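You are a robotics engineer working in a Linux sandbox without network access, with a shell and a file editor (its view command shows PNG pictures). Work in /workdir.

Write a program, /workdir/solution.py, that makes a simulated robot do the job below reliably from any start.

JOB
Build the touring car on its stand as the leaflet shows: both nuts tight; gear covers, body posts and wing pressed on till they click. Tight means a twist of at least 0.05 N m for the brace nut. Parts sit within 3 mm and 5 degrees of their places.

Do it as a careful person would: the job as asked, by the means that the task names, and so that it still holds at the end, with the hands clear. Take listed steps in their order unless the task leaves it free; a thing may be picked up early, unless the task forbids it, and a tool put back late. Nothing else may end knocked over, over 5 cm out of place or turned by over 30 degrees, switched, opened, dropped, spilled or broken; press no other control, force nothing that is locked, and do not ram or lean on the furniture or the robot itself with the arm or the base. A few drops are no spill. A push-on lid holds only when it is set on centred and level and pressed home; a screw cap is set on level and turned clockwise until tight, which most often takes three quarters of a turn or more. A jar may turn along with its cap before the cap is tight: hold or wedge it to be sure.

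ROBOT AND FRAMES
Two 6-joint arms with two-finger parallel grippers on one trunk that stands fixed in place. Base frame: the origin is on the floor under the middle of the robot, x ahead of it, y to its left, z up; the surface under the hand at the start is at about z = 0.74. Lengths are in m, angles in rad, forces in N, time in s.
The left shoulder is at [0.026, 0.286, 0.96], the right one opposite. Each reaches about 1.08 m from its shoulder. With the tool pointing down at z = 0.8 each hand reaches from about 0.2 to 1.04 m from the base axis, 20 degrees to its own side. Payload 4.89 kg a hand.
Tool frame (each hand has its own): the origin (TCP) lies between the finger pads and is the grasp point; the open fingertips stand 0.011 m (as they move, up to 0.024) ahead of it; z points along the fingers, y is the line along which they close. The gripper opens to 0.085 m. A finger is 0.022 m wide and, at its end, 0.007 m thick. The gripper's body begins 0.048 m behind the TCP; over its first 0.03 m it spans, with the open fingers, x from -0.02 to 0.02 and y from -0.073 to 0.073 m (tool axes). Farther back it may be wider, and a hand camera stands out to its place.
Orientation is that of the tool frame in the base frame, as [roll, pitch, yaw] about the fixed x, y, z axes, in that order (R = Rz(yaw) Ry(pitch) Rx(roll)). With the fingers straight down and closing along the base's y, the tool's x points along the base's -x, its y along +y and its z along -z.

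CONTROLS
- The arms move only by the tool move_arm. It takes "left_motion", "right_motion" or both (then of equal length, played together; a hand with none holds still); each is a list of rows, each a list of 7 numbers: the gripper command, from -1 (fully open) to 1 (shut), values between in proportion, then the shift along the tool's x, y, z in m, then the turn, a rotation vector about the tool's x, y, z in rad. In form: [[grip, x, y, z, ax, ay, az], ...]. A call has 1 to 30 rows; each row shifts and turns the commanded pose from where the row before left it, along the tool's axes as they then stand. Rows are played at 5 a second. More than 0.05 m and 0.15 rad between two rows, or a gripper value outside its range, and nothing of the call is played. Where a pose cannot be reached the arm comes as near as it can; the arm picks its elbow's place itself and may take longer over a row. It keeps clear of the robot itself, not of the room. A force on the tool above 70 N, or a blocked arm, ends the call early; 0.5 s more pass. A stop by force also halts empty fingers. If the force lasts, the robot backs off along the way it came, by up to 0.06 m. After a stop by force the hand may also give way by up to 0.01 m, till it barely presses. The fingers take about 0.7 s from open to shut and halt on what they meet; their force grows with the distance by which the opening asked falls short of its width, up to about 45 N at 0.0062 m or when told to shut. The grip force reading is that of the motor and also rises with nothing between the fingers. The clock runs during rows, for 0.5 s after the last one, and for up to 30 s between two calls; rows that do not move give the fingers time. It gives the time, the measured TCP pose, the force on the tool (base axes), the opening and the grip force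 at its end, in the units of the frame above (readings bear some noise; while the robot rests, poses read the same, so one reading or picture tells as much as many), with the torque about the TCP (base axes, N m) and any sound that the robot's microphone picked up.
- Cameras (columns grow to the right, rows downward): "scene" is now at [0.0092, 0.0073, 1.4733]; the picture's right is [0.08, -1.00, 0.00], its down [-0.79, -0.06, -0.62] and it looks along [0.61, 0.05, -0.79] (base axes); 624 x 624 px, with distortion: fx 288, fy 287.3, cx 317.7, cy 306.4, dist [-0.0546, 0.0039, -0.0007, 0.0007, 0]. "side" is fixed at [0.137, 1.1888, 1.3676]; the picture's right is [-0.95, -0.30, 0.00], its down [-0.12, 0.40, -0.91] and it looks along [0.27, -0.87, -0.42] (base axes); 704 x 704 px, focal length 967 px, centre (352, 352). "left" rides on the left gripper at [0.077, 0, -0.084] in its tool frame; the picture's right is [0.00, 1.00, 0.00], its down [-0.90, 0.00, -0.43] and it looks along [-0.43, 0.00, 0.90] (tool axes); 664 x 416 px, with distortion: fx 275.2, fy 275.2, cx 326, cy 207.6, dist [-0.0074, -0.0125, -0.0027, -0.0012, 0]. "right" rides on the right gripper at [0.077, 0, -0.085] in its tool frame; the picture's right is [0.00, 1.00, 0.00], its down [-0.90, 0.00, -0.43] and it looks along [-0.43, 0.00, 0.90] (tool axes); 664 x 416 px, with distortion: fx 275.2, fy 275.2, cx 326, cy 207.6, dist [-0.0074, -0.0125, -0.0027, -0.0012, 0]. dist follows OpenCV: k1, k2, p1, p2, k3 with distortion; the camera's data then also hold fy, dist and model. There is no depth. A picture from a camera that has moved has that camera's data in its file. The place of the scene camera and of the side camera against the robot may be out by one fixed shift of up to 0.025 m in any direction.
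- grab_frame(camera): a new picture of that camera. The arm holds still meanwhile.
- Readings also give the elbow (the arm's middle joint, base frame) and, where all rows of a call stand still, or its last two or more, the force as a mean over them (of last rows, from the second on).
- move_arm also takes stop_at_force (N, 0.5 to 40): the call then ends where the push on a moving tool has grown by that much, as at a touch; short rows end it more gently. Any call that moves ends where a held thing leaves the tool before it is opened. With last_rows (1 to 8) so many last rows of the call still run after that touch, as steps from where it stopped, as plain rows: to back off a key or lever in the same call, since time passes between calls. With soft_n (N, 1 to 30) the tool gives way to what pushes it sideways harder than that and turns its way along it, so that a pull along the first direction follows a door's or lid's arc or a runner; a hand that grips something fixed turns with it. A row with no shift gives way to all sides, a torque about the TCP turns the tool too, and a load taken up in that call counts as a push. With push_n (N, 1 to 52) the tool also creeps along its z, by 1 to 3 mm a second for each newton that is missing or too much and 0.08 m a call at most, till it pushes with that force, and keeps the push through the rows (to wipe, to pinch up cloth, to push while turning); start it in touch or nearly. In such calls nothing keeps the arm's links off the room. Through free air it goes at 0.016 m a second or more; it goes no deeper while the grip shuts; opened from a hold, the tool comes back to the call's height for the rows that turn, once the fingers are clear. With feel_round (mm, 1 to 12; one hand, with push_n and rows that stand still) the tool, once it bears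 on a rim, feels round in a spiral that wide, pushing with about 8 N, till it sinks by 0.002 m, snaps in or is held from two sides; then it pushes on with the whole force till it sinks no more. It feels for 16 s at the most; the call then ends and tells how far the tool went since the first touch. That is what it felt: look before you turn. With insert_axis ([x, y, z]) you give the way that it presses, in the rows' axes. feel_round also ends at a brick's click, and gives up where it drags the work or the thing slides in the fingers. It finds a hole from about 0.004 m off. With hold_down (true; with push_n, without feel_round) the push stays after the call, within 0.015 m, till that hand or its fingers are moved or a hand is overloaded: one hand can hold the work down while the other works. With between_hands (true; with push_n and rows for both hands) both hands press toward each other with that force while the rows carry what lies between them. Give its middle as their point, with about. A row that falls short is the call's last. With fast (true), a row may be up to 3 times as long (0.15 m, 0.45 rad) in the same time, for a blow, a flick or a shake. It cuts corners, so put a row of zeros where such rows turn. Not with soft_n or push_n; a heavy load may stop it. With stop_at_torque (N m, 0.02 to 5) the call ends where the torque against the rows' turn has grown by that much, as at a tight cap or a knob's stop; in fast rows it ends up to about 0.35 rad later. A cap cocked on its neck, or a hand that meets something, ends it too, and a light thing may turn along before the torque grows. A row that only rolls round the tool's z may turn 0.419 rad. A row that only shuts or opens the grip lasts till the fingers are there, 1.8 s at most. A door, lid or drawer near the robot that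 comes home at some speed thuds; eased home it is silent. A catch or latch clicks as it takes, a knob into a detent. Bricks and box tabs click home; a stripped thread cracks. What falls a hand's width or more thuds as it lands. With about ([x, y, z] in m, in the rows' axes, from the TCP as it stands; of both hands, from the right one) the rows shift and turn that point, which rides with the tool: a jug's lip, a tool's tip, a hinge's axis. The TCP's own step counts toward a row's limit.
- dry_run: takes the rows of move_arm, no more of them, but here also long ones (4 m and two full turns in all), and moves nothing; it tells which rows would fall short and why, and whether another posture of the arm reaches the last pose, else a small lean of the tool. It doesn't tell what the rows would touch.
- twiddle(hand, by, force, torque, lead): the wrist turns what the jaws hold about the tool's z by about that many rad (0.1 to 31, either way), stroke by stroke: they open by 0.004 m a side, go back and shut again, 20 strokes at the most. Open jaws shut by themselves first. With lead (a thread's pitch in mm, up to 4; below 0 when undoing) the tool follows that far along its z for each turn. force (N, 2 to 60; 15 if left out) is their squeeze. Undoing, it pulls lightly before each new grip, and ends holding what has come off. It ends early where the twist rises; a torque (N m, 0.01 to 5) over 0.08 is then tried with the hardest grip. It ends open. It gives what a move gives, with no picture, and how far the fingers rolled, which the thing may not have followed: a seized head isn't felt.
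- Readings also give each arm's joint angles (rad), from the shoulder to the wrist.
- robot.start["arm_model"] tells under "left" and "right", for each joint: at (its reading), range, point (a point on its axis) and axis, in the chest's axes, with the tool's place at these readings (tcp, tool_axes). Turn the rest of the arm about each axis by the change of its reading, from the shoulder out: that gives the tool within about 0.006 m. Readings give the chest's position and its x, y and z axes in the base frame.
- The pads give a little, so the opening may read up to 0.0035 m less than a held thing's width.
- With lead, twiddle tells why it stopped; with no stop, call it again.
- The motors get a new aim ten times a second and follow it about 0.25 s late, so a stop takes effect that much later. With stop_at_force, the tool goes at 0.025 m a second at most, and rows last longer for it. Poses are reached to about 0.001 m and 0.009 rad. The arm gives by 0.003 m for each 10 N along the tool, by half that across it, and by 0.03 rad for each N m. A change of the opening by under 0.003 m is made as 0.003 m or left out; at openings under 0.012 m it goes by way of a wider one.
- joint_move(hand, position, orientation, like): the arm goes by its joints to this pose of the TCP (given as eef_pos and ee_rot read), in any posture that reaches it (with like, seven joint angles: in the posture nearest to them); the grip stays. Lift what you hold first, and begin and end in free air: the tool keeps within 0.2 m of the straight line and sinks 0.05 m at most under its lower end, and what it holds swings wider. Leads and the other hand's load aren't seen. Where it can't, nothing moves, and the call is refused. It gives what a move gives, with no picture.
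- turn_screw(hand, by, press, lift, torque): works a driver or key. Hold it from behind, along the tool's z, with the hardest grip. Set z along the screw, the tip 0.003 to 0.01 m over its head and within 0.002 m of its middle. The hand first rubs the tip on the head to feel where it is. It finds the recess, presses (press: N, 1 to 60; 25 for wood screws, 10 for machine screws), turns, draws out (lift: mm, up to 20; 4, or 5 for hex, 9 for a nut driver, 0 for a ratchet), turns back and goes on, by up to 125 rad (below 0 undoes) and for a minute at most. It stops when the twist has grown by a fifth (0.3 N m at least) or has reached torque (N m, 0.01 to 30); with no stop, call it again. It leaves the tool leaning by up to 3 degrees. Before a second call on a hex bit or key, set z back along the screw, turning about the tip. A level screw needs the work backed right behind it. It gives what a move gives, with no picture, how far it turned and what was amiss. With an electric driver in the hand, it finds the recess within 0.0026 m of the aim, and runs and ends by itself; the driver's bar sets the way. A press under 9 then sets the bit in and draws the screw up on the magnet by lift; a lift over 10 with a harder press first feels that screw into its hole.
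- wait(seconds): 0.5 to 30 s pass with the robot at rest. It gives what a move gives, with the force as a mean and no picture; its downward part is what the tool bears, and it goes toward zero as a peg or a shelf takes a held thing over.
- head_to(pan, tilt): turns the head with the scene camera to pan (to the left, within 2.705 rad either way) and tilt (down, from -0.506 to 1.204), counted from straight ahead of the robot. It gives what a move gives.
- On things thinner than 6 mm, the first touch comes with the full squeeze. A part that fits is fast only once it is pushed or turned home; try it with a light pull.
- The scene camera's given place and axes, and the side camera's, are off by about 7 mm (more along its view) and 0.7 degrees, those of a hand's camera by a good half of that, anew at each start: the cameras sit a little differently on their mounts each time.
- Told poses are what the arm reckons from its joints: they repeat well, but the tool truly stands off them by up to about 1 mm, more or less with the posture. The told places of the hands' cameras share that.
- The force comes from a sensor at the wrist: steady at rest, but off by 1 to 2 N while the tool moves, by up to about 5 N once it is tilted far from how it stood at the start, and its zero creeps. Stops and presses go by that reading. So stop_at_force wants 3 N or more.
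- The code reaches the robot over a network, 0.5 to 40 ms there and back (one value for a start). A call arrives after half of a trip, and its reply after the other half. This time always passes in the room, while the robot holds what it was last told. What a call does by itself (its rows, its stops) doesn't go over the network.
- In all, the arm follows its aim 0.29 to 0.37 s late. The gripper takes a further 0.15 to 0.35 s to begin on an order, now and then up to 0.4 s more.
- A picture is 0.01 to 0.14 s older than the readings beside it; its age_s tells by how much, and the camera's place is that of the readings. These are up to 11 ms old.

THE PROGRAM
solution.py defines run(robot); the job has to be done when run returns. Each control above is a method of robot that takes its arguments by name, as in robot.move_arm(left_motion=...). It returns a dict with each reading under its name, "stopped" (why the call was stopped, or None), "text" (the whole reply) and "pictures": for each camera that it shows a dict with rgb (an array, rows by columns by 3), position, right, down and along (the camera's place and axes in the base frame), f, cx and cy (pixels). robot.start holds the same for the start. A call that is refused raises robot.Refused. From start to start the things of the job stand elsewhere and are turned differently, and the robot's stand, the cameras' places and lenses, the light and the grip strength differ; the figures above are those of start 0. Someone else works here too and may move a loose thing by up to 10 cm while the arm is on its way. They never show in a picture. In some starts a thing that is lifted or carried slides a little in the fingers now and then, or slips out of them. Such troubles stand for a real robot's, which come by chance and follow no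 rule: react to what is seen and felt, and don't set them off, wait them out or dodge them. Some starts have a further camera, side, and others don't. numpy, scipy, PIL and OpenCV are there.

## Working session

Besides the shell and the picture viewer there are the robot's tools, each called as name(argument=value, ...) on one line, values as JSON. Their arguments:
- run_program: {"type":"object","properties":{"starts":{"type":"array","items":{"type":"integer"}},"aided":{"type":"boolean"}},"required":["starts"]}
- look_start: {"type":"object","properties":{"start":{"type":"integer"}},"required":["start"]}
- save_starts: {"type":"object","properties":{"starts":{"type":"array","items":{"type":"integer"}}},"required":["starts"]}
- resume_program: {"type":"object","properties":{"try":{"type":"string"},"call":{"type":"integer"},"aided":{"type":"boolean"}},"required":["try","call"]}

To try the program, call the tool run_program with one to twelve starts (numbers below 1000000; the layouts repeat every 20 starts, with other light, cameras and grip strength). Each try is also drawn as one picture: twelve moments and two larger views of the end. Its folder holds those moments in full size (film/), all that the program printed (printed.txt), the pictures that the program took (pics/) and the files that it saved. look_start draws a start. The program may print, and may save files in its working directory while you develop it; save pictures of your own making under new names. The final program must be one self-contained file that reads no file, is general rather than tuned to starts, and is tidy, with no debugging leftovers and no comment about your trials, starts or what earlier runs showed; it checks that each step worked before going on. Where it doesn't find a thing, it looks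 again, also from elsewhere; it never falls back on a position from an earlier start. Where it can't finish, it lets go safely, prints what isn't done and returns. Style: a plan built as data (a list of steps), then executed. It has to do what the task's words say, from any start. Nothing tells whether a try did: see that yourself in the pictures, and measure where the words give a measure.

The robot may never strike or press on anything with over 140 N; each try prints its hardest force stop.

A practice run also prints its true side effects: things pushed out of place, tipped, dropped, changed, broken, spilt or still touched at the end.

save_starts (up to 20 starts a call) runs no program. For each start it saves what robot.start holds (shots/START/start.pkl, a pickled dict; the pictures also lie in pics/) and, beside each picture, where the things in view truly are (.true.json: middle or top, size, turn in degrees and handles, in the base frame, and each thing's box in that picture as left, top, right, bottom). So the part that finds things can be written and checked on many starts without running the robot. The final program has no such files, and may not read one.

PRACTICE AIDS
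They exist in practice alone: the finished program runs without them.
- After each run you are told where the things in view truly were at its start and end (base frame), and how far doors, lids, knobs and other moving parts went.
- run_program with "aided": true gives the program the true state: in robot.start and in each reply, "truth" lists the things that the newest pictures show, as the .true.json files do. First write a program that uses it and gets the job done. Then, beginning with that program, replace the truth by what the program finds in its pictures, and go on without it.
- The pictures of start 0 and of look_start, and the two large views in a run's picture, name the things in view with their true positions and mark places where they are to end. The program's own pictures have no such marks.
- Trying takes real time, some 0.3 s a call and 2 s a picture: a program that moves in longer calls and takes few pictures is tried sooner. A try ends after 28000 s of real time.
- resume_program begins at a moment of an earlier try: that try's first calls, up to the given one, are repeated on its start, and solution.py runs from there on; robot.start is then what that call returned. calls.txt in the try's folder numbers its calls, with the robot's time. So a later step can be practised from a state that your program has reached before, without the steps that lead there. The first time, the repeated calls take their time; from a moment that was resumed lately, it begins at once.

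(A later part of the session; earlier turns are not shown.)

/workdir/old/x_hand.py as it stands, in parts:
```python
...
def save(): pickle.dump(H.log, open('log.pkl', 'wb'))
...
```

run_program(starts=[1000,1003,1006,1007,1008,1011,1012,1013,1014,1019])

```text
start 1000: the program ran to its end; ended at 1860 s after 803 calls; force stops 0; side effects: none; picture: runs/031_start1000/film.png
truly, at the start (base frame, m): drive battery middle [0.435, 0.382, 0.757], turned -90.0 degrees; battery brace middle [0.408, 0.295, 0.759], turned 144.0 degrees; receiver middle [0.573, 0.195, 0.756], turned -167.0 degrees; steering servo middle [0.455, 0.095, 0.764], turned -114.0 degrees; speed control middle [0.413, 0.142, 0.758], turned 163.0 degrees; drive motor middle [0.434, -0.041, 0.765], turned -90.0 degrees; wheel axle middle [0.632, 0.333, 0.778], turned -90.0 degrees; wheel axle middle [0.632, -0.151, 0.778], turned -90.0 degrees; drive shaft middle [0.434, -0.176, 0.769], turned -90.0 degrees; top deck middle [0.502, 0.092, 0.762], turned -90.0 degrees; foam bumper middle [0.5, 0.324, 0.756], turned 0.0 degrees; brace nut middle [0.352, 0.43, 0.748], turned -33.0 degrees; brace nut middle [0.668, -0.322, 0.746], turned -15.0 degrees; gear cover middle [0.508, 0.421, 0.755], turned -62.0 degrees; gear cover middle [0.611, -0.294, 0.751], turned -163.0 degrees; body post middle [0.657, 0.452, 0.754], turned 172.0 degrees
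truly, at the end (base frame, m): drive battery middle [0.597, 0.078, 0.779], turned 90.0 degrees; battery brace middle [0.597, 0.078, 0.795], turned 90.0 degrees; receiver middle [0.598, 0.149, 0.778], turned -90.0 degrees; steering servo middle [0.665, 0.152, 0.786], turned -90.0 degrees; speed control middle [0.665, 0.109, 0.78], turned -90.0 degrees; drive motor middle [0.658, 0.057, 0.79], turned -90.0 degrees; wheel axle middle [0.632, 0.192, 0.79], turned -90.0 degrees; wheel axle middle [0.632, -0.008, 0.79], turned -90.0 degrees; drive shaft middle [0.632, 0.092, 0.79], turned -90.0 degrees; top deck middle [0.632, 0.092, 0.817], turned 90.0 degrees; foam bumper middle [0.633, 0.247, 0.778], turned -90.0 degrees; brace nut middle [0.597, 0.125, 0.799], turned 56.0 degrees; brace nut middle [0.596, 0.033, 0.799], turned -160.0 degrees; gear cover middle [0.632, 0.193, 0.801], turned -90.0 degrees; gear cover middle [0.631, -0.007, 0.801], turned 90.0 degrees; body post middle [0.632, 0.224, 0.83], turned 130.0 degrees
The car is built.

start 1003: the program ran to its end; ended at 2094 s after 910 calls; force stops 0; side effects: none; picture: runs/031_start1003/film.png
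truly, at the start (base frame, m): drive battery middle [0.615, 0.316, 0.757], turned -10.0 degrees; battery brace middle [0.619, 0.15, 0.754], turned 177.0 degrees; receiver middle [0.779, -0.083, 0.756], turned 56.0 degrees; steering servo middle [0.749, 0.016, 0.764], turned -17.0 degrees; speed control middle [0.616, 0.006, 0.758], turned 30.0 degrees; drive motor middle [0.634, -0.091, 0.765], turned -90.0 degrees; wheel axle middle [0.832, 0.283, 0.778], turned -90.0 degrees; wheel axle middle [0.832, -0.201, 0.778], turned -90.0 degrees; drive shaft middle [0.634, -0.226, 0.769], turned -90.0 degrees; top deck middle [0.702, 0.042, 0.762], turned -90.0 degrees; foam bumper middle [0.72, 0.306, 0.756], turned -177.0 degrees; brace nut middle [0.811, 0.42, 0.746], turned 109.0 degrees; brace nut middle [0.667, -0.358, 0.746], turned -82.0 degrees; gear cover middle [0.663, 0.421, 0.752], turned -168.0 degrees; gear cover middle [0.872, -0.375, 0.747], turned -119.0 degrees; body post middle [0.939, 0.403, 0.746], turned 180.0 degrees
truly, at the end (base frame, m): drive battery middle [0.797, 0.029, 0.779], turned -90.0 degrees; battery brace middle [0.796, 0.029, 0.795], turned 90.0 degrees; receiver middle [0.798, 0.099, 0.778], turned 89.0 degrees; steering servo middle [0.865, 0.102, 0.786], turned -90.0 degrees; speed control middle [0.865, 0.059, 0.78], turned 90.0 degrees; drive motor middle [0.858, 0.007, 0.79], turned -90.0 degrees; wheel axle middle [0.833, 0.142, 0.79], turned -90.0 degrees; wheel axle middle [0.831, -0.058, 0.79], turned -90.0 degrees; drive shaft middle [0.832, 0.043, 0.79], turned -90.0 degrees; top deck middle [0.832, 0.042, 0.817], turned 90.0 degrees; foam bumper middle [0.833, 0.197, 0.778], turned -90.0 degrees; brace nut middle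 [0.797, 0.075, 0.799], turned 82.0 degrees; brace nut middle [0.796, -0.017, 0.799], turned 124.0 degrees; gear cover middle [0.833, 0.142, 0.801], turned -90.0 degrees; gear cover middle [0.831, -0.058, 0.801], turned 89.0 degrees; body post middle [0.833, 0.173, 0.83], turned -169.0 degrees
Trying again: the bumper does not go into its seat.
The car is built.

start 1006: the program ran to its end; ended at 1914 s after 848 calls; force stops 0; side effects: none; picture: runs/031_start1006/film.png
truly, at the start (base frame, m): drive battery middle [0.485, 0.232, 0.757], turned -90.0 degrees; battery brace middle [0.485, 0.107, 0.762], turned -90.0 degrees; receiver middle [0.624, 0.083, 0.756], turned 77.0 degrees; steering servo middle [0.457, -0.042, 0.764], turned 39.0 degrees; speed control middle [0.508, -0.125, 0.758], turned -146.0 degrees; drive motor middle [0.484, -0.191, 0.765], turned -90.0 degrees; wheel axle middle [0.682, 0.183, 0.778], turned -90.0 degrees; wheel axle middle [0.682, -0.301, 0.778], turned -90.0 degrees; drive shaft middle [0.484, -0.326, 0.769], turned -90.0 degrees; top deck middle [0.552, -0.058, 0.762], turned -90.0 degrees; foam bumper middle [0.549, 0.174, 0.756], turned 0.0 degrees; brace nut middle [0.433, 0.321, 0.746], turned -22.0 degrees; brace nut middle [0.688, -0.431, 0.748], turned 80.0 degrees; gear cover middle [0.791, 0.269, 0.752], turned 115.0 degrees; gear cover middle [0.743, -0.371, 0.755], turned 8.0 degrees; body post middle [0.419, 0.247, 0.746], turned -168.0 degrees
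truly, at the end (base frame, m): drive battery middle [0.647, -0.071, 0.779], turned 90.0 degrees; battery brace middle [0.647, -0.071, 0.795], turned 90.0 degrees; receiver middle [0.647, -0.001, 0.778], turned 90.0 degrees; steering servo middle [0.715, 0.002, 0.786], turned -90.0 degrees; speed control middle [0.715, -0.04, 0.78], turned -90.0 degrees; drive motor middle [0.708, -0.092, 0.79], turned -90.0 degrees; wheel axle middle [0.683, 0.043, 0.79], turned -90.0 degrees; wheel axle middle [0.681, -0.157, 0.79], turned -90.0 degrees; drive shaft middle [0.682, -0.057, 0.79], turned -90.0 degrees; top deck middle [0.682, -0.057, 0.817], turned 90.0 degrees; foam bumper middle [0.682, 0.097, 0.778], turned -90.0 degrees; brace nut middle [0.647, -0.117, 0.799], turned 43.0 degrees; brace nut middle [0.647, -0.025, 0.799], turned -173.0 degrees; gear cover middle [0.682, 0.043, 0.801], turned 90.0 degrees; gear cover middle [0.682, -0.157, 0.801], turned -90.0 degrees; body post middle [0.682, 0.074, 0.83], turned 169.0 degrees
The car is built.

start 1007: the program ran to its end; ended at 2405 s after 1066 calls; force stops 0; side effects: none; picture: runs/031_start1007/film.png
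truly, at the start (base frame, m): drive battery middle [0.635, 0.182, 0.757], turned -90.0 degrees; battery brace middle [0.615, 0.078, 0.754], turned -56.0 degrees; receiver middle [0.751, -0.134, 0.756], turned -4.0 degrees; steering servo middle [0.635, -0.099, 0.764], turned -90.0 degrees; speed control middle [0.615, -0.051, 0.758], turned -177.0 degrees; drive motor middle [0.615, -0.175, 0.762], turned -78.0 degrees; wheel axle middle [0.832, 0.133, 0.778], turned -90.0 degrees; wheel axle middle [0.832, -0.351, 0.778], turned -90.0 degrees; drive shaft middle [0.634, -0.376, 0.769], turned -90.0 degrees; top deck middle [0.702, -0.108, 0.762], turned -90.0 degrees; foam bumper middle [0.699, 0.124, 0.756], turned 0.0 degrees; brace nut middle [0.786, 0.232, 0.754], turned -22.0 degrees; brace nut middle [0.691, -0.441, 0.754], turned 10.0 degrees; gear cover middle [0.85, 0.253, 0.755], turned 51.0 degrees; gear cover middle [0.786, -0.476, 0.754], turned 127.0 degrees; body post middle [0.736, 0.247, 0.754], turned -132.0 degrees
truly, at the end (base frame, m): drive battery middle [0.797, -0.123, 0.779], turned 90.0 degrees; battery brace middle [0.798, -0.123, 0.795], turned -91.0 degrees; receiver middle [0.798, -0.052, 0.778], turned 89.0 degrees; steering servo middle [0.866, -0.05, 0.786], turned -91.0 degrees; speed control middle [0.866, -0.092, 0.78], turned -91.0 degrees; drive motor middle [0.86, -0.144, 0.79], turned -91.0 degrees; wheel axle middle [0.832, -0.009, 0.79], turned 89.0 degrees; wheel axle middle [0.831, -0.209, 0.79], turned -91.0 degrees; drive shaft middle [0.833, -0.11, 0.79], turned -91.0 degrees; top deck middle [0.832, -0.108, 0.817], turned 90.0 degrees; foam bumper middle [0.833, 0.046, 0.778], turned -90.0 degrees; brace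 nut middle [0.798, -0.077, 0.799], turned 46.0 degrees; brace nut middle [0.797, -0.169, 0.799], turned -172.0 degrees; gear cover middle [0.833, -0.009, 0.801], turned 90.0 degrees; gear cover middle [0.831, -0.209, 0.801], turned -91.0 degrees; body post middle [0.833, 0.022, 0.83], turned -83.0 degrees
Trying again: the control slipped out of the fingers.
Trying again: the cover slipped out of the fingers.
Trying again: the wing slipped out of the fingers.
The car is built.

start 1008: the program ran to its end; ended at 2022 s after 856 calls; force stops 0; side effects: none; picture: runs/031_start1008/film.png
truly, at the start (base frame, m): drive battery middle [0.523, 0.293, 0.757], turned 0.0 degrees; battery brace middle [0.509, 0.255, 0.754], turned -179.0 degrees; receiver middle [0.652, 0.121, 0.756], turned -28.0 degrees; steering servo middle [0.538, 0.0, 0.764], turned -143.0 degrees; speed control middle [0.648, 0.191, 0.758], turned 88.0 degrees; drive motor middle [0.534, -0.091, 0.765], turned -90.0 degrees; wheel axle middle [0.732, 0.283, 0.778], turned -90.0 degrees; wheel axle middle [0.732, -0.201, 0.778], turned -90.0 degrees; drive shaft middle [0.534, -0.226, 0.769], turned -90.0 degrees; top deck middle [0.602, 0.042, 0.762], turned -90.0 degrees; foam bumper middle [0.6, 0.274, 0.756], turned 0.0 degrees; brace nut middle [0.518, 0.405, 0.754], turned -108.0 degrees; brace nut middle [0.683, -0.356, 0.746], turned -36.0 degrees; gear cover middle [0.578, 0.382, 0.755], turned -71.0 degrees; gear cover middle [0.649, -0.29, 0.755], turned 135.0 degrees; body post middle [0.826, 0.378, 0.754], turned 50.0 degrees
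truly, at the end (base frame, m): drive battery middle [0.698, 0.027, 0.779], turned -89.0 degrees; battery brace middle [0.697, 0.027, 0.795], turned 91.0 degrees; receiver middle [0.696, 0.097, 0.778], turned 90.0 degrees; steering servo middle [0.764, 0.102, 0.786], turned -90.0 degrees; speed control middle [0.764, 0.058, 0.78], turned 91.0 degrees; drive motor middle [0.759, 0.007, 0.79], turned -89.0 degrees; wheel axle middle [0.73, 0.141, 0.79], turned -89.0 degrees; wheel axle middle [0.733, -0.059, 0.79], turned -89.0 degrees; drive shaft middle [0.732, 0.041, 0.79], turned -89.0 degrees; top deck middle [0.732, 0.041, 0.817], turned 91.0 degrees; foam bumper middle [0.73, 0.196, 0.778], turned -89.0 degrees; brace nut middle [0.697, 0.073, 0.799], turned -43.0 degrees; brace nut middle [0.698, -0.019, 0.799], turned 170.0 degrees; gear cover middle [0.731, 0.141, 0.801], turned -89.0 degrees; gear cover middle [0.733, -0.059, 0.801], turned 91.0 degrees; body post middle [0.73, 0.172, 0.83], turned -171.0 degrees
Trying again: the battery slipped out of the fingers.
Trying again: the cover is no longer where it was.
The car is built.

start 1011: the program ran to its end; ended at 1937 s after 853 calls; force stops 0; side effects: none; picture: runs/031_start1011/film.png
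truly, at the start (base frame, m): drive battery middle [0.572, 0.353, 0.757], turned -143.0 degrees; battery brace middle [0.565, 0.208, 0.754], turned 152.0 degrees; receiver middle [0.691, 0.156, 0.756], turned -18.0 degrees; steering servo middle [0.551, 0.009, 0.764], turned 57.0 degrees; speed control middle [0.603, -0.015, 0.758], turned -91.0 degrees; drive motor middle [0.584, -0.091, 0.765], turned -90.0 degrees; wheel axle middle [0.782, 0.283, 0.778], turned -90.0 degrees; wheel axle middle [0.782, -0.201, 0.778], turned -90.0 degrees; drive shaft middle [0.584, -0.226, 0.769], turned -90.0 degrees; top deck middle [0.652, 0.042, 0.762], turned -90.0 degrees; foam bumper middle [0.65, 0.274, 0.756], turned 0.0 degrees; brace nut middle [0.891, 0.409, 0.746], turned -102.0 degrees; brace nut middle [0.65, -0.264, 0.754], turned -25.0 degrees; gear cover middle [0.832, 0.364, 0.755], turned -90.0 degrees; gear cover middle [0.761, -0.306, 0.755], turned -172.0 degrees; body post middle [0.545, 0.415, 0.749], turned 11.0 degrees
truly, at the end (base frame, m): drive battery middle [0.746, 0.027, 0.779], turned 90.0 degrees; battery brace middle [0.747, 0.027, 0.795], turned 90.0 degrees; receiver middle [0.748, 0.098, 0.778], turned 90.0 degrees; steering servo middle [0.815, 0.101, 0.786], turned -90.0 degrees; speed control middle [0.815, 0.058, 0.78], turned 90.0 degrees; drive motor middle [0.809, 0.006, 0.79], turned -90.0 degrees; wheel axle middle [0.782, 0.141, 0.79], turned -90.0 degrees; wheel axle middle [0.781, -0.058, 0.79], turned -90.0 degrees; drive shaft middle [0.782, 0.041, 0.79], turned -90.0 degrees; top deck middle [0.782, 0.042, 0.817], turned 90.0 degrees; foam bumper middle [0.783, 0.196, 0.778], turned -90.0 degrees; brace nut middle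 [0.747, -0.018, 0.799], turned 86.0 degrees; brace nut middle [0.747, 0.074, 0.799], turned -19.0 degrees; gear cover middle [0.783, 0.142, 0.801], turned -90.0 degrees; gear cover middle [0.781, -0.058, 0.801], turned -90.0 degrees; body post middle [0.783, 0.173, 0.83], turned 33.0 degrees
Trying again: the cover slipped out of the fingers.
The car is built.

start 1012: the program ran to its end; ended at 1911 s after 854 calls; force stops 0; side effects: none; picture: runs/031_start1012/film.png
truly, at the start (base frame, m): drive battery middle [0.435, 0.282, 0.757], turned -90.0 degrees; battery brace middle [0.407, 0.181, 0.754], turned -70.0 degrees; receiver middle [0.565, 0.095, 0.756], turned 35.0 degrees; steering servo middle [0.462, -0.109, 0.764], turned 27.0 degrees; speed control middle [0.544, 0.035, 0.758], turned -175.0 degrees; drive motor middle [0.437, -0.045, 0.762], turned 4.0 degrees; wheel axle middle [0.632, 0.233, 0.778], turned -90.0 degrees; wheel axle middle [0.632, -0.251, 0.778], turned -90.0 degrees; drive shaft middle [0.434, -0.276, 0.769], turned -90.0 degrees; top deck middle [0.502, -0.008, 0.762], turned -90.0 degrees; foam bumper middle [0.721, 0.063, 0.756], turned -162.0 degrees; brace nut middle [0.634, 0.346, 0.754], turned -43.0 degrees; brace nut middle [0.648, -0.417, 0.746], turned 161.0 degrees; gear cover middle [0.702, 0.346, 0.755], turned -65.0 degrees; gear cover middle [0.515, -0.387, 0.751], turned -179.0 degrees; body post middle [0.537, 0.33, 0.754], turned 55.0 degrees
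truly, at the end (base frame, m): drive battery middle [0.596, -0.024, 0.779], turned 90.0 degrees; battery brace middle [0.597, -0.024, 0.795], turned -90.0 degrees; receiver middle [0.596, 0.047, 0.778], turned 90.0 degrees; steering servo middle [0.664, 0.05, 0.786], turned -90.0 degrees; speed control middle [0.665, 0.008, 0.78], turned -90.0 degrees; drive motor middle [0.658, -0.044, 0.79], turned -90.0 degrees; wheel axle middle [0.632, 0.091, 0.79], turned -90.0 degrees; wheel axle middle [0.632, -0.109, 0.79], turned -90.0 degrees; drive shaft middle [0.632, -0.01, 0.79], turned -90.0 degrees; top deck middle [0.632, -0.009, 0.817], turned 90.0 degrees; foam bumper middle [0.631, 0.146, 0.778], turned -90.0 degrees; brace nut middle [0.597, 0.023, 0.799], turned 142.0 degrees; brace nut middle [0.597, -0.069, 0.799], turned 19.0 degrees; gear cover middle [0.631, 0.091, 0.801], turned -90.0 degrees; gear cover middle [0.632, -0.109, 0.801], turned 90.0 degrees; body post middle [0.631, 0.122, 0.83], turned 146.0 degrees
Trying again: the control slipped out of the fingers.
The car is built.

start 1013: the program ran to its end; ended at 2091 s after 947 calls; force stops 0; side effects: none; picture: runs/031_start1013/film.png
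truly, at the start (base frame, m): drive battery middle [0.535, 0.332, 0.757], turned -90.0 degrees; battery brace middle [0.535, 0.207, 0.762], turned -90.0 degrees; receiver middle [0.745, 0.218, 0.756], turned 157.0 degrees; steering servo middle [0.507, 0.053, 0.764], turned 114.0 degrees; speed control middle [0.562, 0.055, 0.758], turned 7.0 degrees; drive motor middle [0.534, -0.091, 0.765], turned -90.0 degrees; wheel axle middle [0.732, 0.283, 0.778], turned -90.0 degrees; wheel axle middle [0.732, -0.201, 0.778], turned -90.0 degrees; drive shaft middle [0.534, -0.226, 0.769], turned -90.0 degrees; top deck middle [0.602, 0.042, 0.762], turned -90.0 degrees; foam bumper middle [0.6, 0.274, 0.756], turned 0.0 degrees; brace nut middle [0.77, 0.443, 0.746], turned 173.0 degrees; brace nut middle [0.787, -0.357, 0.746], turned -7.0 degrees; gear cover middle [0.835, 0.391, 0.752], turned 74.0 degrees; gear cover middle [0.723, -0.269, 0.755], turned -2.0 degrees; body post middle [0.465, 0.2, 0.747], turned 43.0 degrees
truly, at the end (base frame, m): drive battery middle [0.697, 0.026, 0.779], turned 90.0 degrees; battery brace middle [0.697, 0.025, 0.795], turned -90.0 degrees; receiver middle [0.697, 0.096, 0.778], turned -90.0 degrees; steering servo middle [0.765, 0.1, 0.786], turned -90.0 degrees; speed control middle [0.765, 0.057, 0.78], turned 90.0 degrees; drive motor middle [0.758, 0.005, 0.79], turned -90.0 degrees; wheel axle middle [0.733, 0.14, 0.79], turned -90.0 degrees; wheel axle middle [0.732, -0.06, 0.79], turned -90.0 degrees; drive shaft middle [0.733, 0.041, 0.79], turned -90.0 degrees; top deck middle [0.732, 0.04, 0.817], turned 90.0 degrees; foam bumper middle [0.731, 0.195, 0.778], turned -90.0 degrees; brace nut middle [0.697, 0.072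, 0.799], turned -16.0 degrees; brace nut middle [0.697, -0.02, 0.799], turned 164.0 degrees; gear cover middle [0.732, 0.14, 0.801], turned 90.0 degrees; gear cover middle [0.732, -0.06, 0.801], turned -90.0 degrees; body post middle [0.732, 0.171, 0.83], turned -27.0 degrees
Trying again: the brace slipped out of the fingers.
Trying again: the brace is no longer where it was.
Trying again: the fingers did not close well on the nut.
The car is built.

start 1014: the program ran to its end; ended at 1869 s after 820 calls; force stops 0; side effects: none; picture: runs/031_start1014/film.png
truly, at the start (base frame, m): drive battery middle [0.535, 0.182, 0.757], turned -90.0 degrees; battery brace middle [0.557, 0.036, 0.758], turned 106.0 degrees; receiver middle [0.653, -0.195, 0.756], turned 100.0 degrees; steering servo middle [0.518, -0.149, 0.764], turned 26.0 degrees; speed control middle [0.64, 0.037, 0.758], turned -82.0 degrees; drive motor middle [0.534, -0.241, 0.765], turned -90.0 degrees; wheel axle middle [0.732, 0.133, 0.778], turned -90.0 degrees; wheel axle middle [0.687, -0.338, 0.778], turned 89.0 degrees; drive shaft middle [0.534, -0.376, 0.769], turned -90.0 degrees; top deck middle [0.602, -0.108, 0.762], turned -90.0 degrees; foam bumper middle [0.59, 0.165, 0.756], turned 161.0 degrees; brace nut middle [0.584, 0.247, 0.754], turned -143.0 degrees; brace nut middle [0.706, -0.531, 0.746], turned 2.0 degrees; gear cover middle [0.768, 0.255, 0.755], turned -38.0 degrees; gear cover middle [0.77, -0.528, 0.747], turned 152.0 degrees; body post middle [0.472, 0.256, 0.746], turned -154.0 degrees
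truly, at the end (base frame, m): drive battery middle [0.697, -0.122, 0.779], turned 90.0 degrees; battery brace middle [0.698, -0.122, 0.795], turned -90.0 degrees; receiver middle [0.698, -0.052, 0.778], turned -90.0 degrees; steering servo middle [0.765, -0.049, 0.786], turned -90.0 degrees; speed control middle [0.765, -0.091, 0.78], turned -91.0 degrees; drive motor middle [0.759, -0.142, 0.79], turned -90.0 degrees; wheel axle middle [0.732, -0.008, 0.79], turned -90.0 degrees; wheel axle middle [0.732, -0.208, 0.79], turned 90.0 degrees; drive shaft middle [0.732, -0.108, 0.79], turned -90.0 degrees; top deck middle [0.733, -0.108, 0.817], turned 90.0 degrees; foam bumper middle [0.733, 0.047, 0.778], turned -89.0 degrees; brace nut middle [0.697, -0.076, 0.799], turned 55.0 degrees; brace nut middle [0.697, -0.168, 0.799], turned -174.0 degrees; gear cover middle [0.733, -0.008, 0.801], turned 90.0 degrees; gear cover middle [0.732, -0.208, 0.801], turned 90.0 degrees; body post middle [0.733, 0.023, 0.83], turned -172.0 degrees
The car is built.

start 1019: the program ran to its end; ended at 2099 s after 905 calls; force stops 0; side effects: none; picture: runs/031_start1019/film.png
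truly, at the start (base frame, m): drive battery middle [0.478, 0.32, 0.757], turned 97.0 degrees; battery brace middle [0.593, -0.027, 0.754], turned 79.0 degrees; receiver middle [0.672, 0.218, 0.756], turned -170.0 degrees; steering servo middle [0.476, 0.217, 0.764], turned -41.0 degrees; speed control middle [0.46, 0.119, 0.758], turned -9.0 degrees; drive motor middle [0.486, -0.091, 0.765], turned -90.0 degrees; wheel axle middle [0.682, 0.283, 0.778], turned -90.0 degrees; wheel axle middle [0.699, -0.2, 0.778], turned -90.0 degrees; drive shaft middle [0.484, -0.226, 0.769], turned -90.0 degrees; top deck middle [0.552, 0.042, 0.762], turned -90.0 degrees; foam bumper middle [0.55, 0.322, 0.756], turned 152.0 degrees; brace nut middle [0.427, 0.322, 0.746], turned -27.0 degrees; brace nut middle [0.616, -0.376, 0.746], turned -169.0 degrees; gear cover middle [0.677, 0.411, 0.754], turned 177.0 degrees; gear cover middle [0.744, -0.35, 0.751], turned 125.0 degrees; body post middle [0.741, 0.419, 0.746], turned 76.0 degrees
truly, at the end (base frame, m): drive battery middle [0.648, 0.028, 0.779], turned -89.0 degrees; battery brace middle [0.647, 0.028, 0.795], turned -90.0 degrees; receiver middle [0.647, 0.097, 0.778], turned 91.0 degrees; steering servo middle [0.715, 0.101, 0.786], turned -90.0 degrees; speed control middle [0.715, 0.059, 0.78], turned 90.0 degrees; drive motor middle [0.71, 0.007, 0.79], turned -90.0 degrees; wheel axle middle [0.681, 0.141, 0.79], turned -90.0 degrees; wheel axle middle [0.684, -0.058, 0.79], turned -90.0 degrees; drive shaft middle [0.683, 0.042, 0.79], turned -90.0 degrees; top deck middle [0.683, 0.042, 0.817], turned 90.0 degrees; foam bumper middle [0.681, 0.197, 0.778], turned -89.0 degrees; brace nut middle [0.647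, 0.074, 0.799], turned 69.0 degrees; brace nut middle [0.648, -0.018, 0.799], turned 41.0 degrees; gear cover middle [0.682, 0.142, 0.801], turned -90.0 degrees; gear cover middle [0.683, -0.058, 0.801], turned 90.0 degrees; body post middle [0.682, 0.173, 0.83], turned -102.0 degrees
Trying again: the control is no longer where it was.
Trying again: the fingers did not close well on the post.
The car is built.
```

```bash
cd /workdir && cmp solution.py tmp/solution_final2.py && echo same && ls runs | grep 031 && ls runs/031_start1000 runs/031_start1000/film | head -50 && cat tmp/ends.py
```

```text
same
031_start1000
031_start1003
031_start1006
031_start1007
031_start1008
031_start1011
031_start1012
031_start1013
031_start1014
031_start1019
runs/031_start1000:
calls.txt
film
film.png
pics
printed.txt
solution.py

runs/031_start1000/film:
00_0s.png
01_49s.png
02_96s.png
03_173s.png
04_248s.png
05_345s.png
06_534s.png
07_821s.png
08_1126s.png
09_1389s.png
10_1625s.png
11_1860s.png
import sys,glob,os,re
from PIL import Image, ImageDraw
run=sys.argv[1]; back=int(sys.argv[2]) if len(sys.argv)>2 else 3
ds=sorted(glob.glob(f'runs/{run}_*'))
ims=[]
for d in ds:
    p=sorted(glob.glob(d+'/pics/*.png'),key=lambda f:int(os.path.basename(f).split('_')[0]))[-back]
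    im=Image.open(p).convert('RGB').crop((110,40,560,300)).resize((675,390),Image.LANCZOS); ImageDraw.Draw(im).text((4,4),d[-3:],fill=(255,255,0)); ims.append(im)
W=3; H=(len(ims)+W-1)//W
o=Image.new('RGB',(675*W,390*H))
for i,im in enumerate(ims): o.paste(im,(675*(i%W),390*(i//W)))
o.save('tmp/a.png')
```

```bash
cd /workdir && python tmp/ends.py 031 1 && python -c "
from PIL import Image
print(Image.open('runs/031_start1000/film.png').size)"
```

```text
(1280, 1000)
```

View /workdir/tmp/a.png

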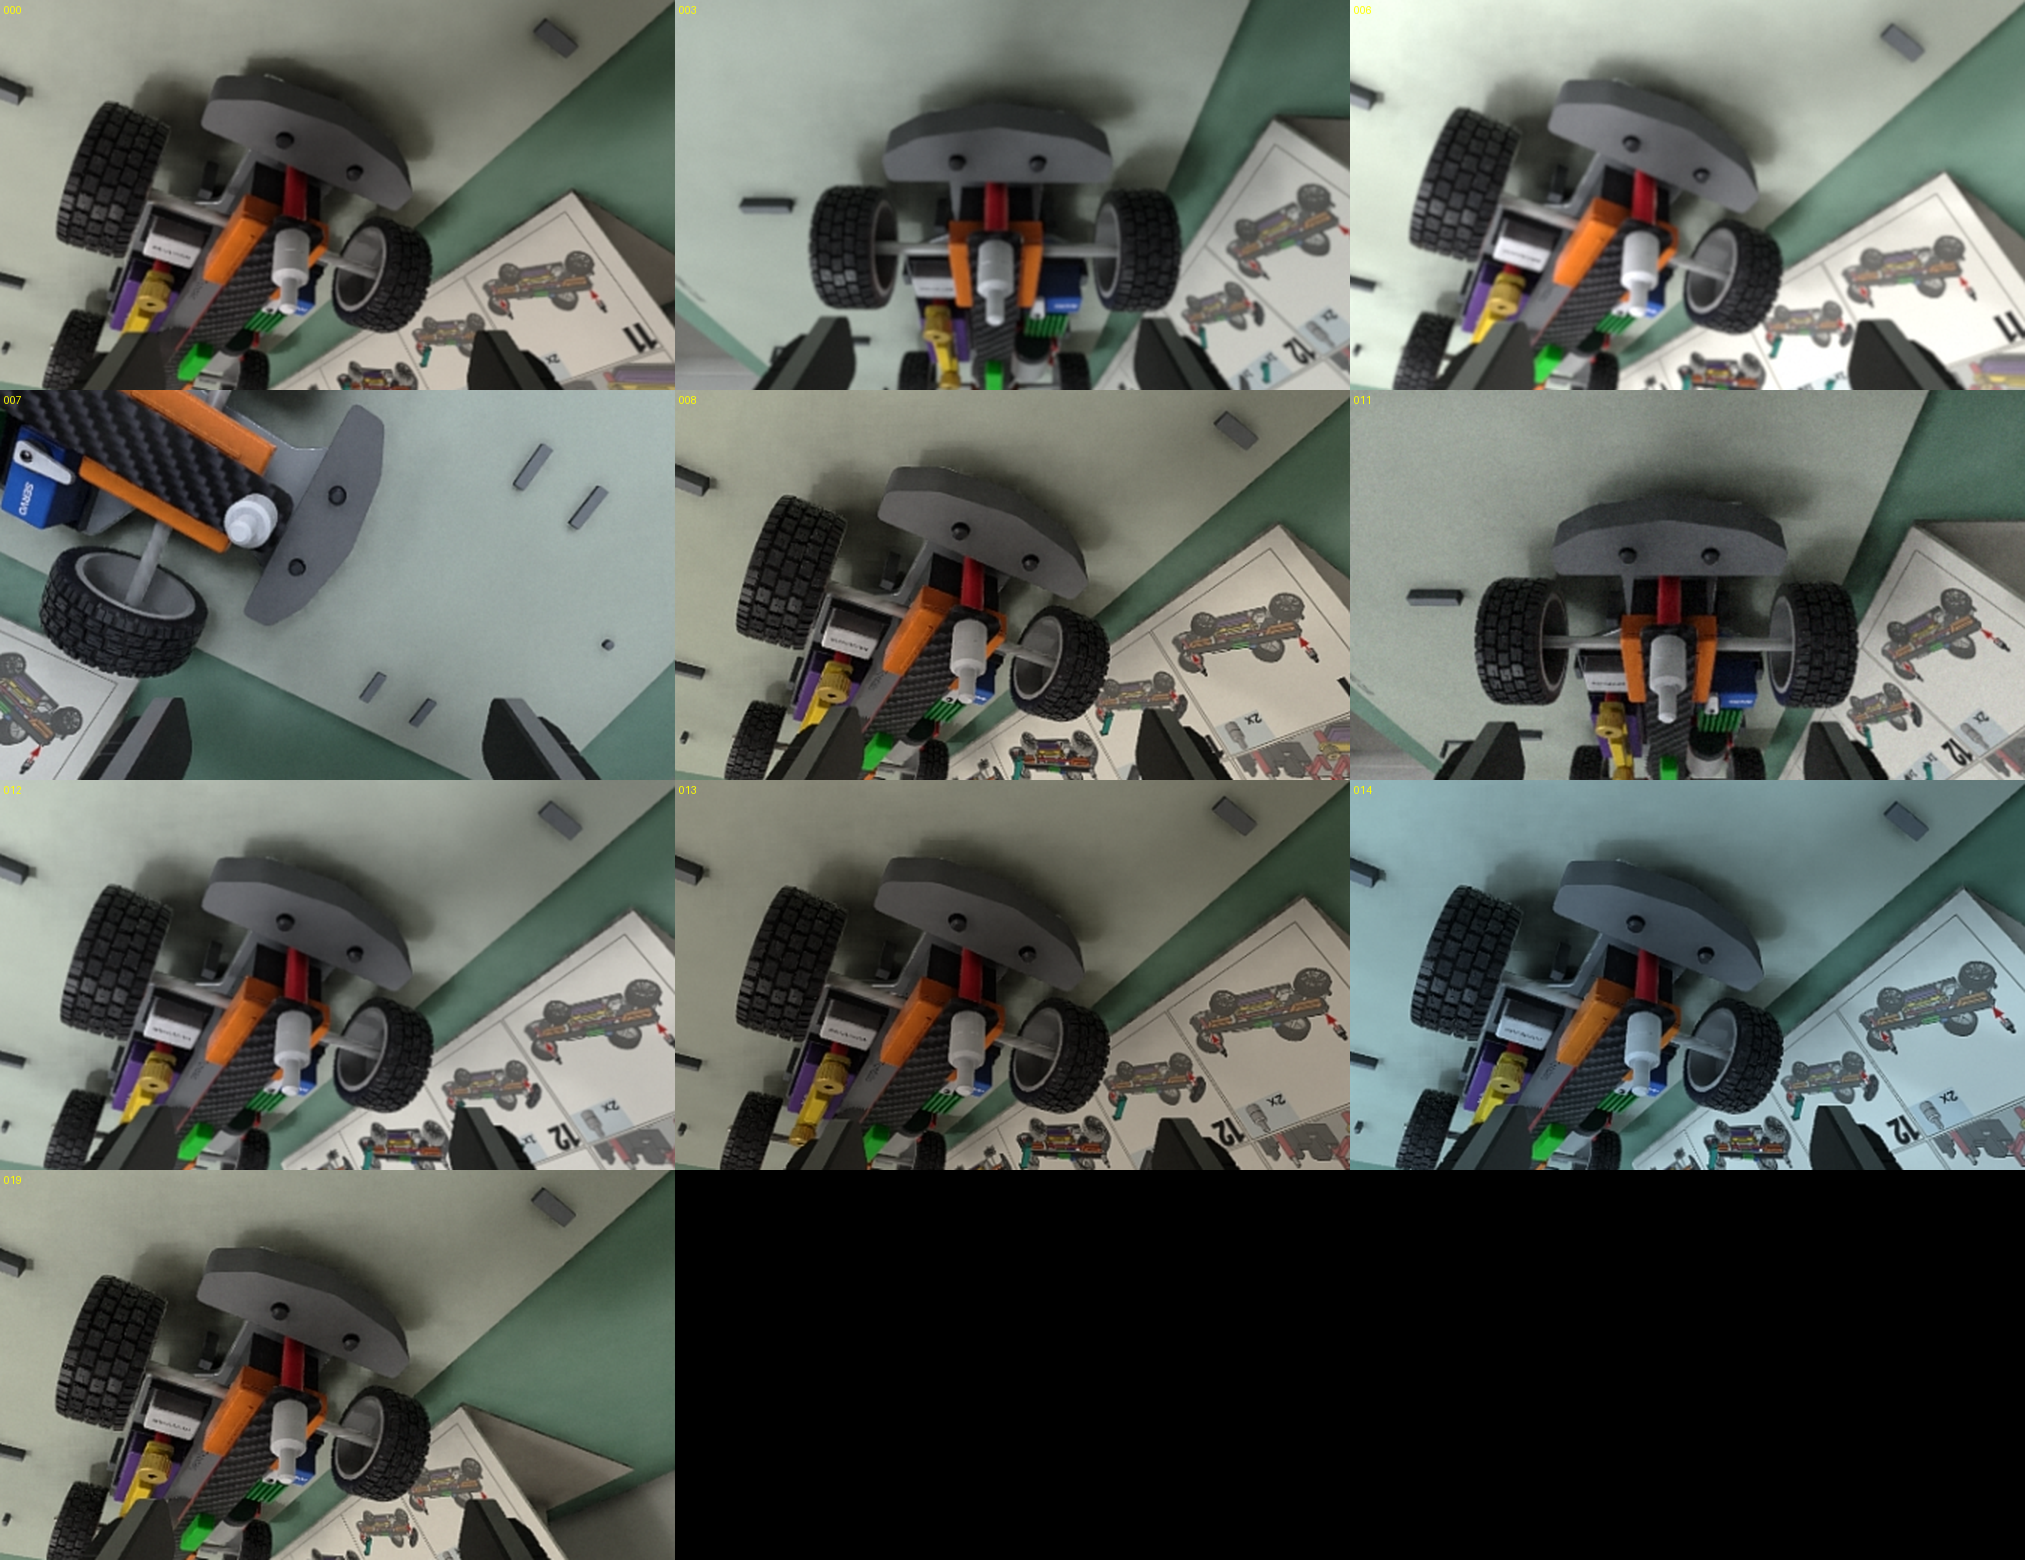

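```bash
cd /workdir && tail -15 runs/031_start1000/printed.txt; ls runs/031_start1000/pics | sort -n | tail -12; python - <<'E'
from PIL import Image
import glob
print(Image.open(sorted(glob.glob('runs/031_start1000/film/*'))[-1]).size)
E
```

```text
The car is built.
833_left.json
833_left.png
839_left.json
839_left.png
844_left.json
844_left.png
851_left.json
851_left.png
855_left.json
855_left.png
857_left.json
857_left.png
(640, 400)
```

View /workdir/runs/031_start1007/film.png

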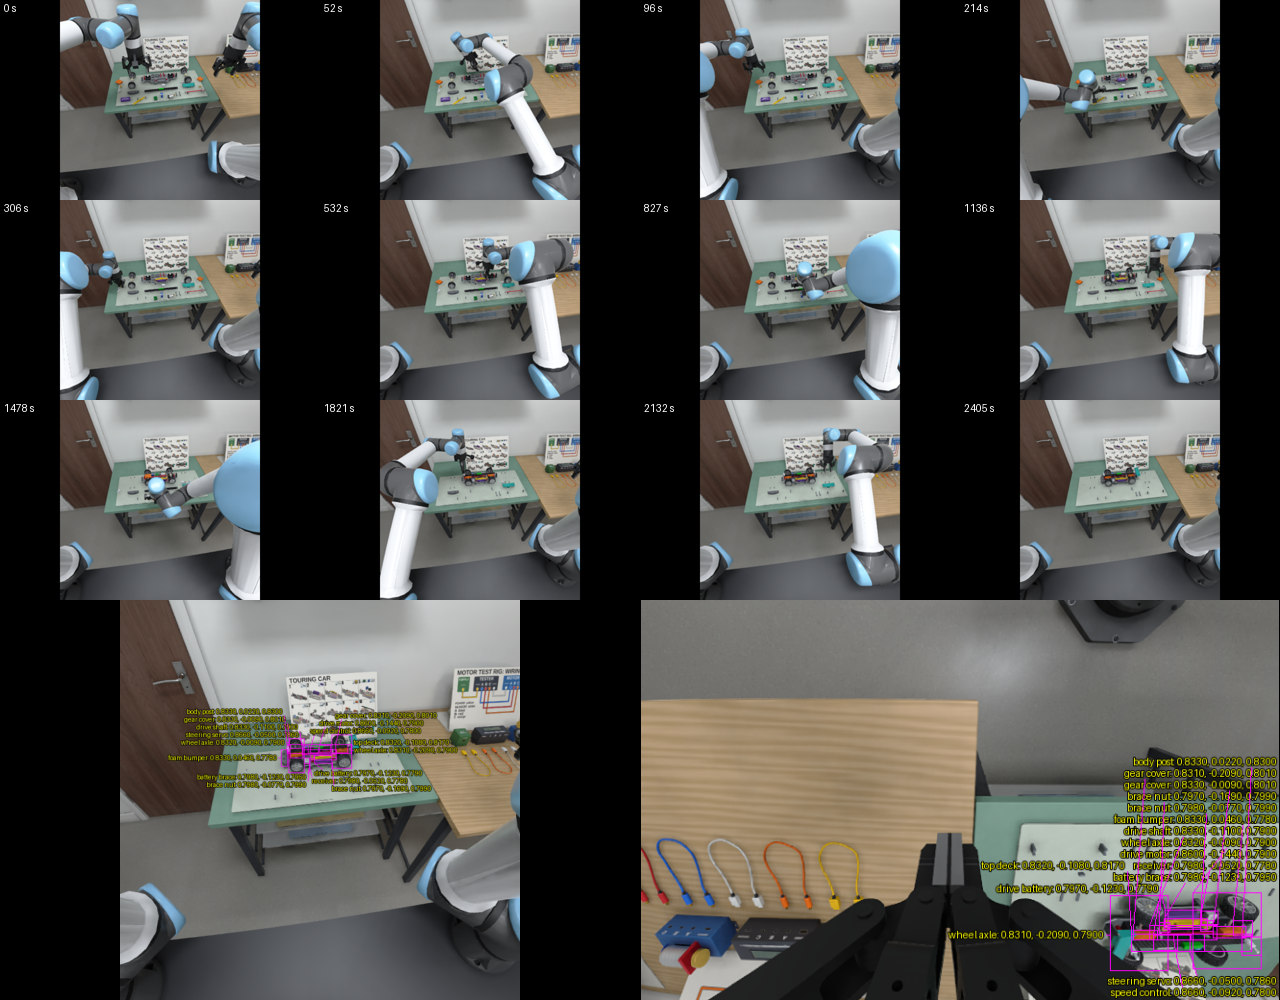

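```bash
cd /workdir && cat > tmp/rear.py <<'E'
import glob,os,json
import numpy as np, cv2
from PIL import Image, ImageDraw
ims=[]
for d in sorted(glob.glob('runs/031_*')):
    ps=sorted(glob.glob(d+'/pics/*.png'),key=lambda f:int(os.path.basename(f).split('_')[0]))
    for p in ps[::-1][:14]:
        a=np.array(Image.open(p).convert('RGB'))
        h=cv2.cvtColor(a,cv2.COLOR_RGB2HSV)
        m=(h[...,0]>82)&(h[...,0]<100)&(h[...,1]>170)&(h[...,2]>60)
        if m.sum()>2500: break
    print(d,os.path.basename(p),len(ps)-ps.index(p),int(m.sum()))
    im=Image.fromarray(a); ImageDraw.Draw(im).text((4,4),d[-4:]+' '+os.path.basename(p),fill=(255,255,0)); ims.append(im)
W=3;H=4
o=Image.new('RGB',(664*W,416*H))
for i,im in enumerate(ims): o.paste(im,(664*(i%W),416*(i//W)))
o.save('tmp/b.png')
E
python tmp/rear.py; tail -30 runs/031_start1000/calls.txt | cut -c1-150
```

```text
runs/031_start1000 802_right.png 9 5936
runs/031_start1003 887_left.png 14 0
runs/031_start1006 844_right.png 9 6910
runs/031_start1007 1063_right.png 9 6067
runs/031_start1008 852_right.png 9 6651
runs/031_start1011 834_right.png 11 6276
runs/031_start1012 849_right.png 9 6163
runs/031_start1013 949_right.png 9 7150
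runs/031_start1014 811_right.png 9 2552
runs/031_start1019 903_right.png 9 6486
774 1798.2 s move_arm
775 1800.1 s move_arm
776 1804.2 s move_arm
777 1808.1 s move_arm
778 1808.1 s grab_frame
779 1810.4 s move_arm
780 1811.2 s move_arm
781 1813.1 s move_arm
782 1814.4 s move_arm
783 1815.9 s move_arm
784 1815.9 s grab_frame
785 1819.6 s move_arm
786 1822.1 s move_arm
787 1824.8 s move_arm
788 1826.1 s move_arm
789 1826.1 s grab_frame
790 1827.1 s move_arm
791 1829.0 s move_arm
792 1832.9 s move_arm
793 1840.9 s move_arm
794 1842.5 s move_arm
795 1844.6 s move_arm
796 1844.6 s grab_frame
797 1846.2 s move_arm
798 1848.2 s move_arm
799 1850.1 s move_arm
800 1850.1 s grab_frame
801 1854.7 s move_arm
802 1854.7 s grab_frame
803 1859.8 s move_arm
```

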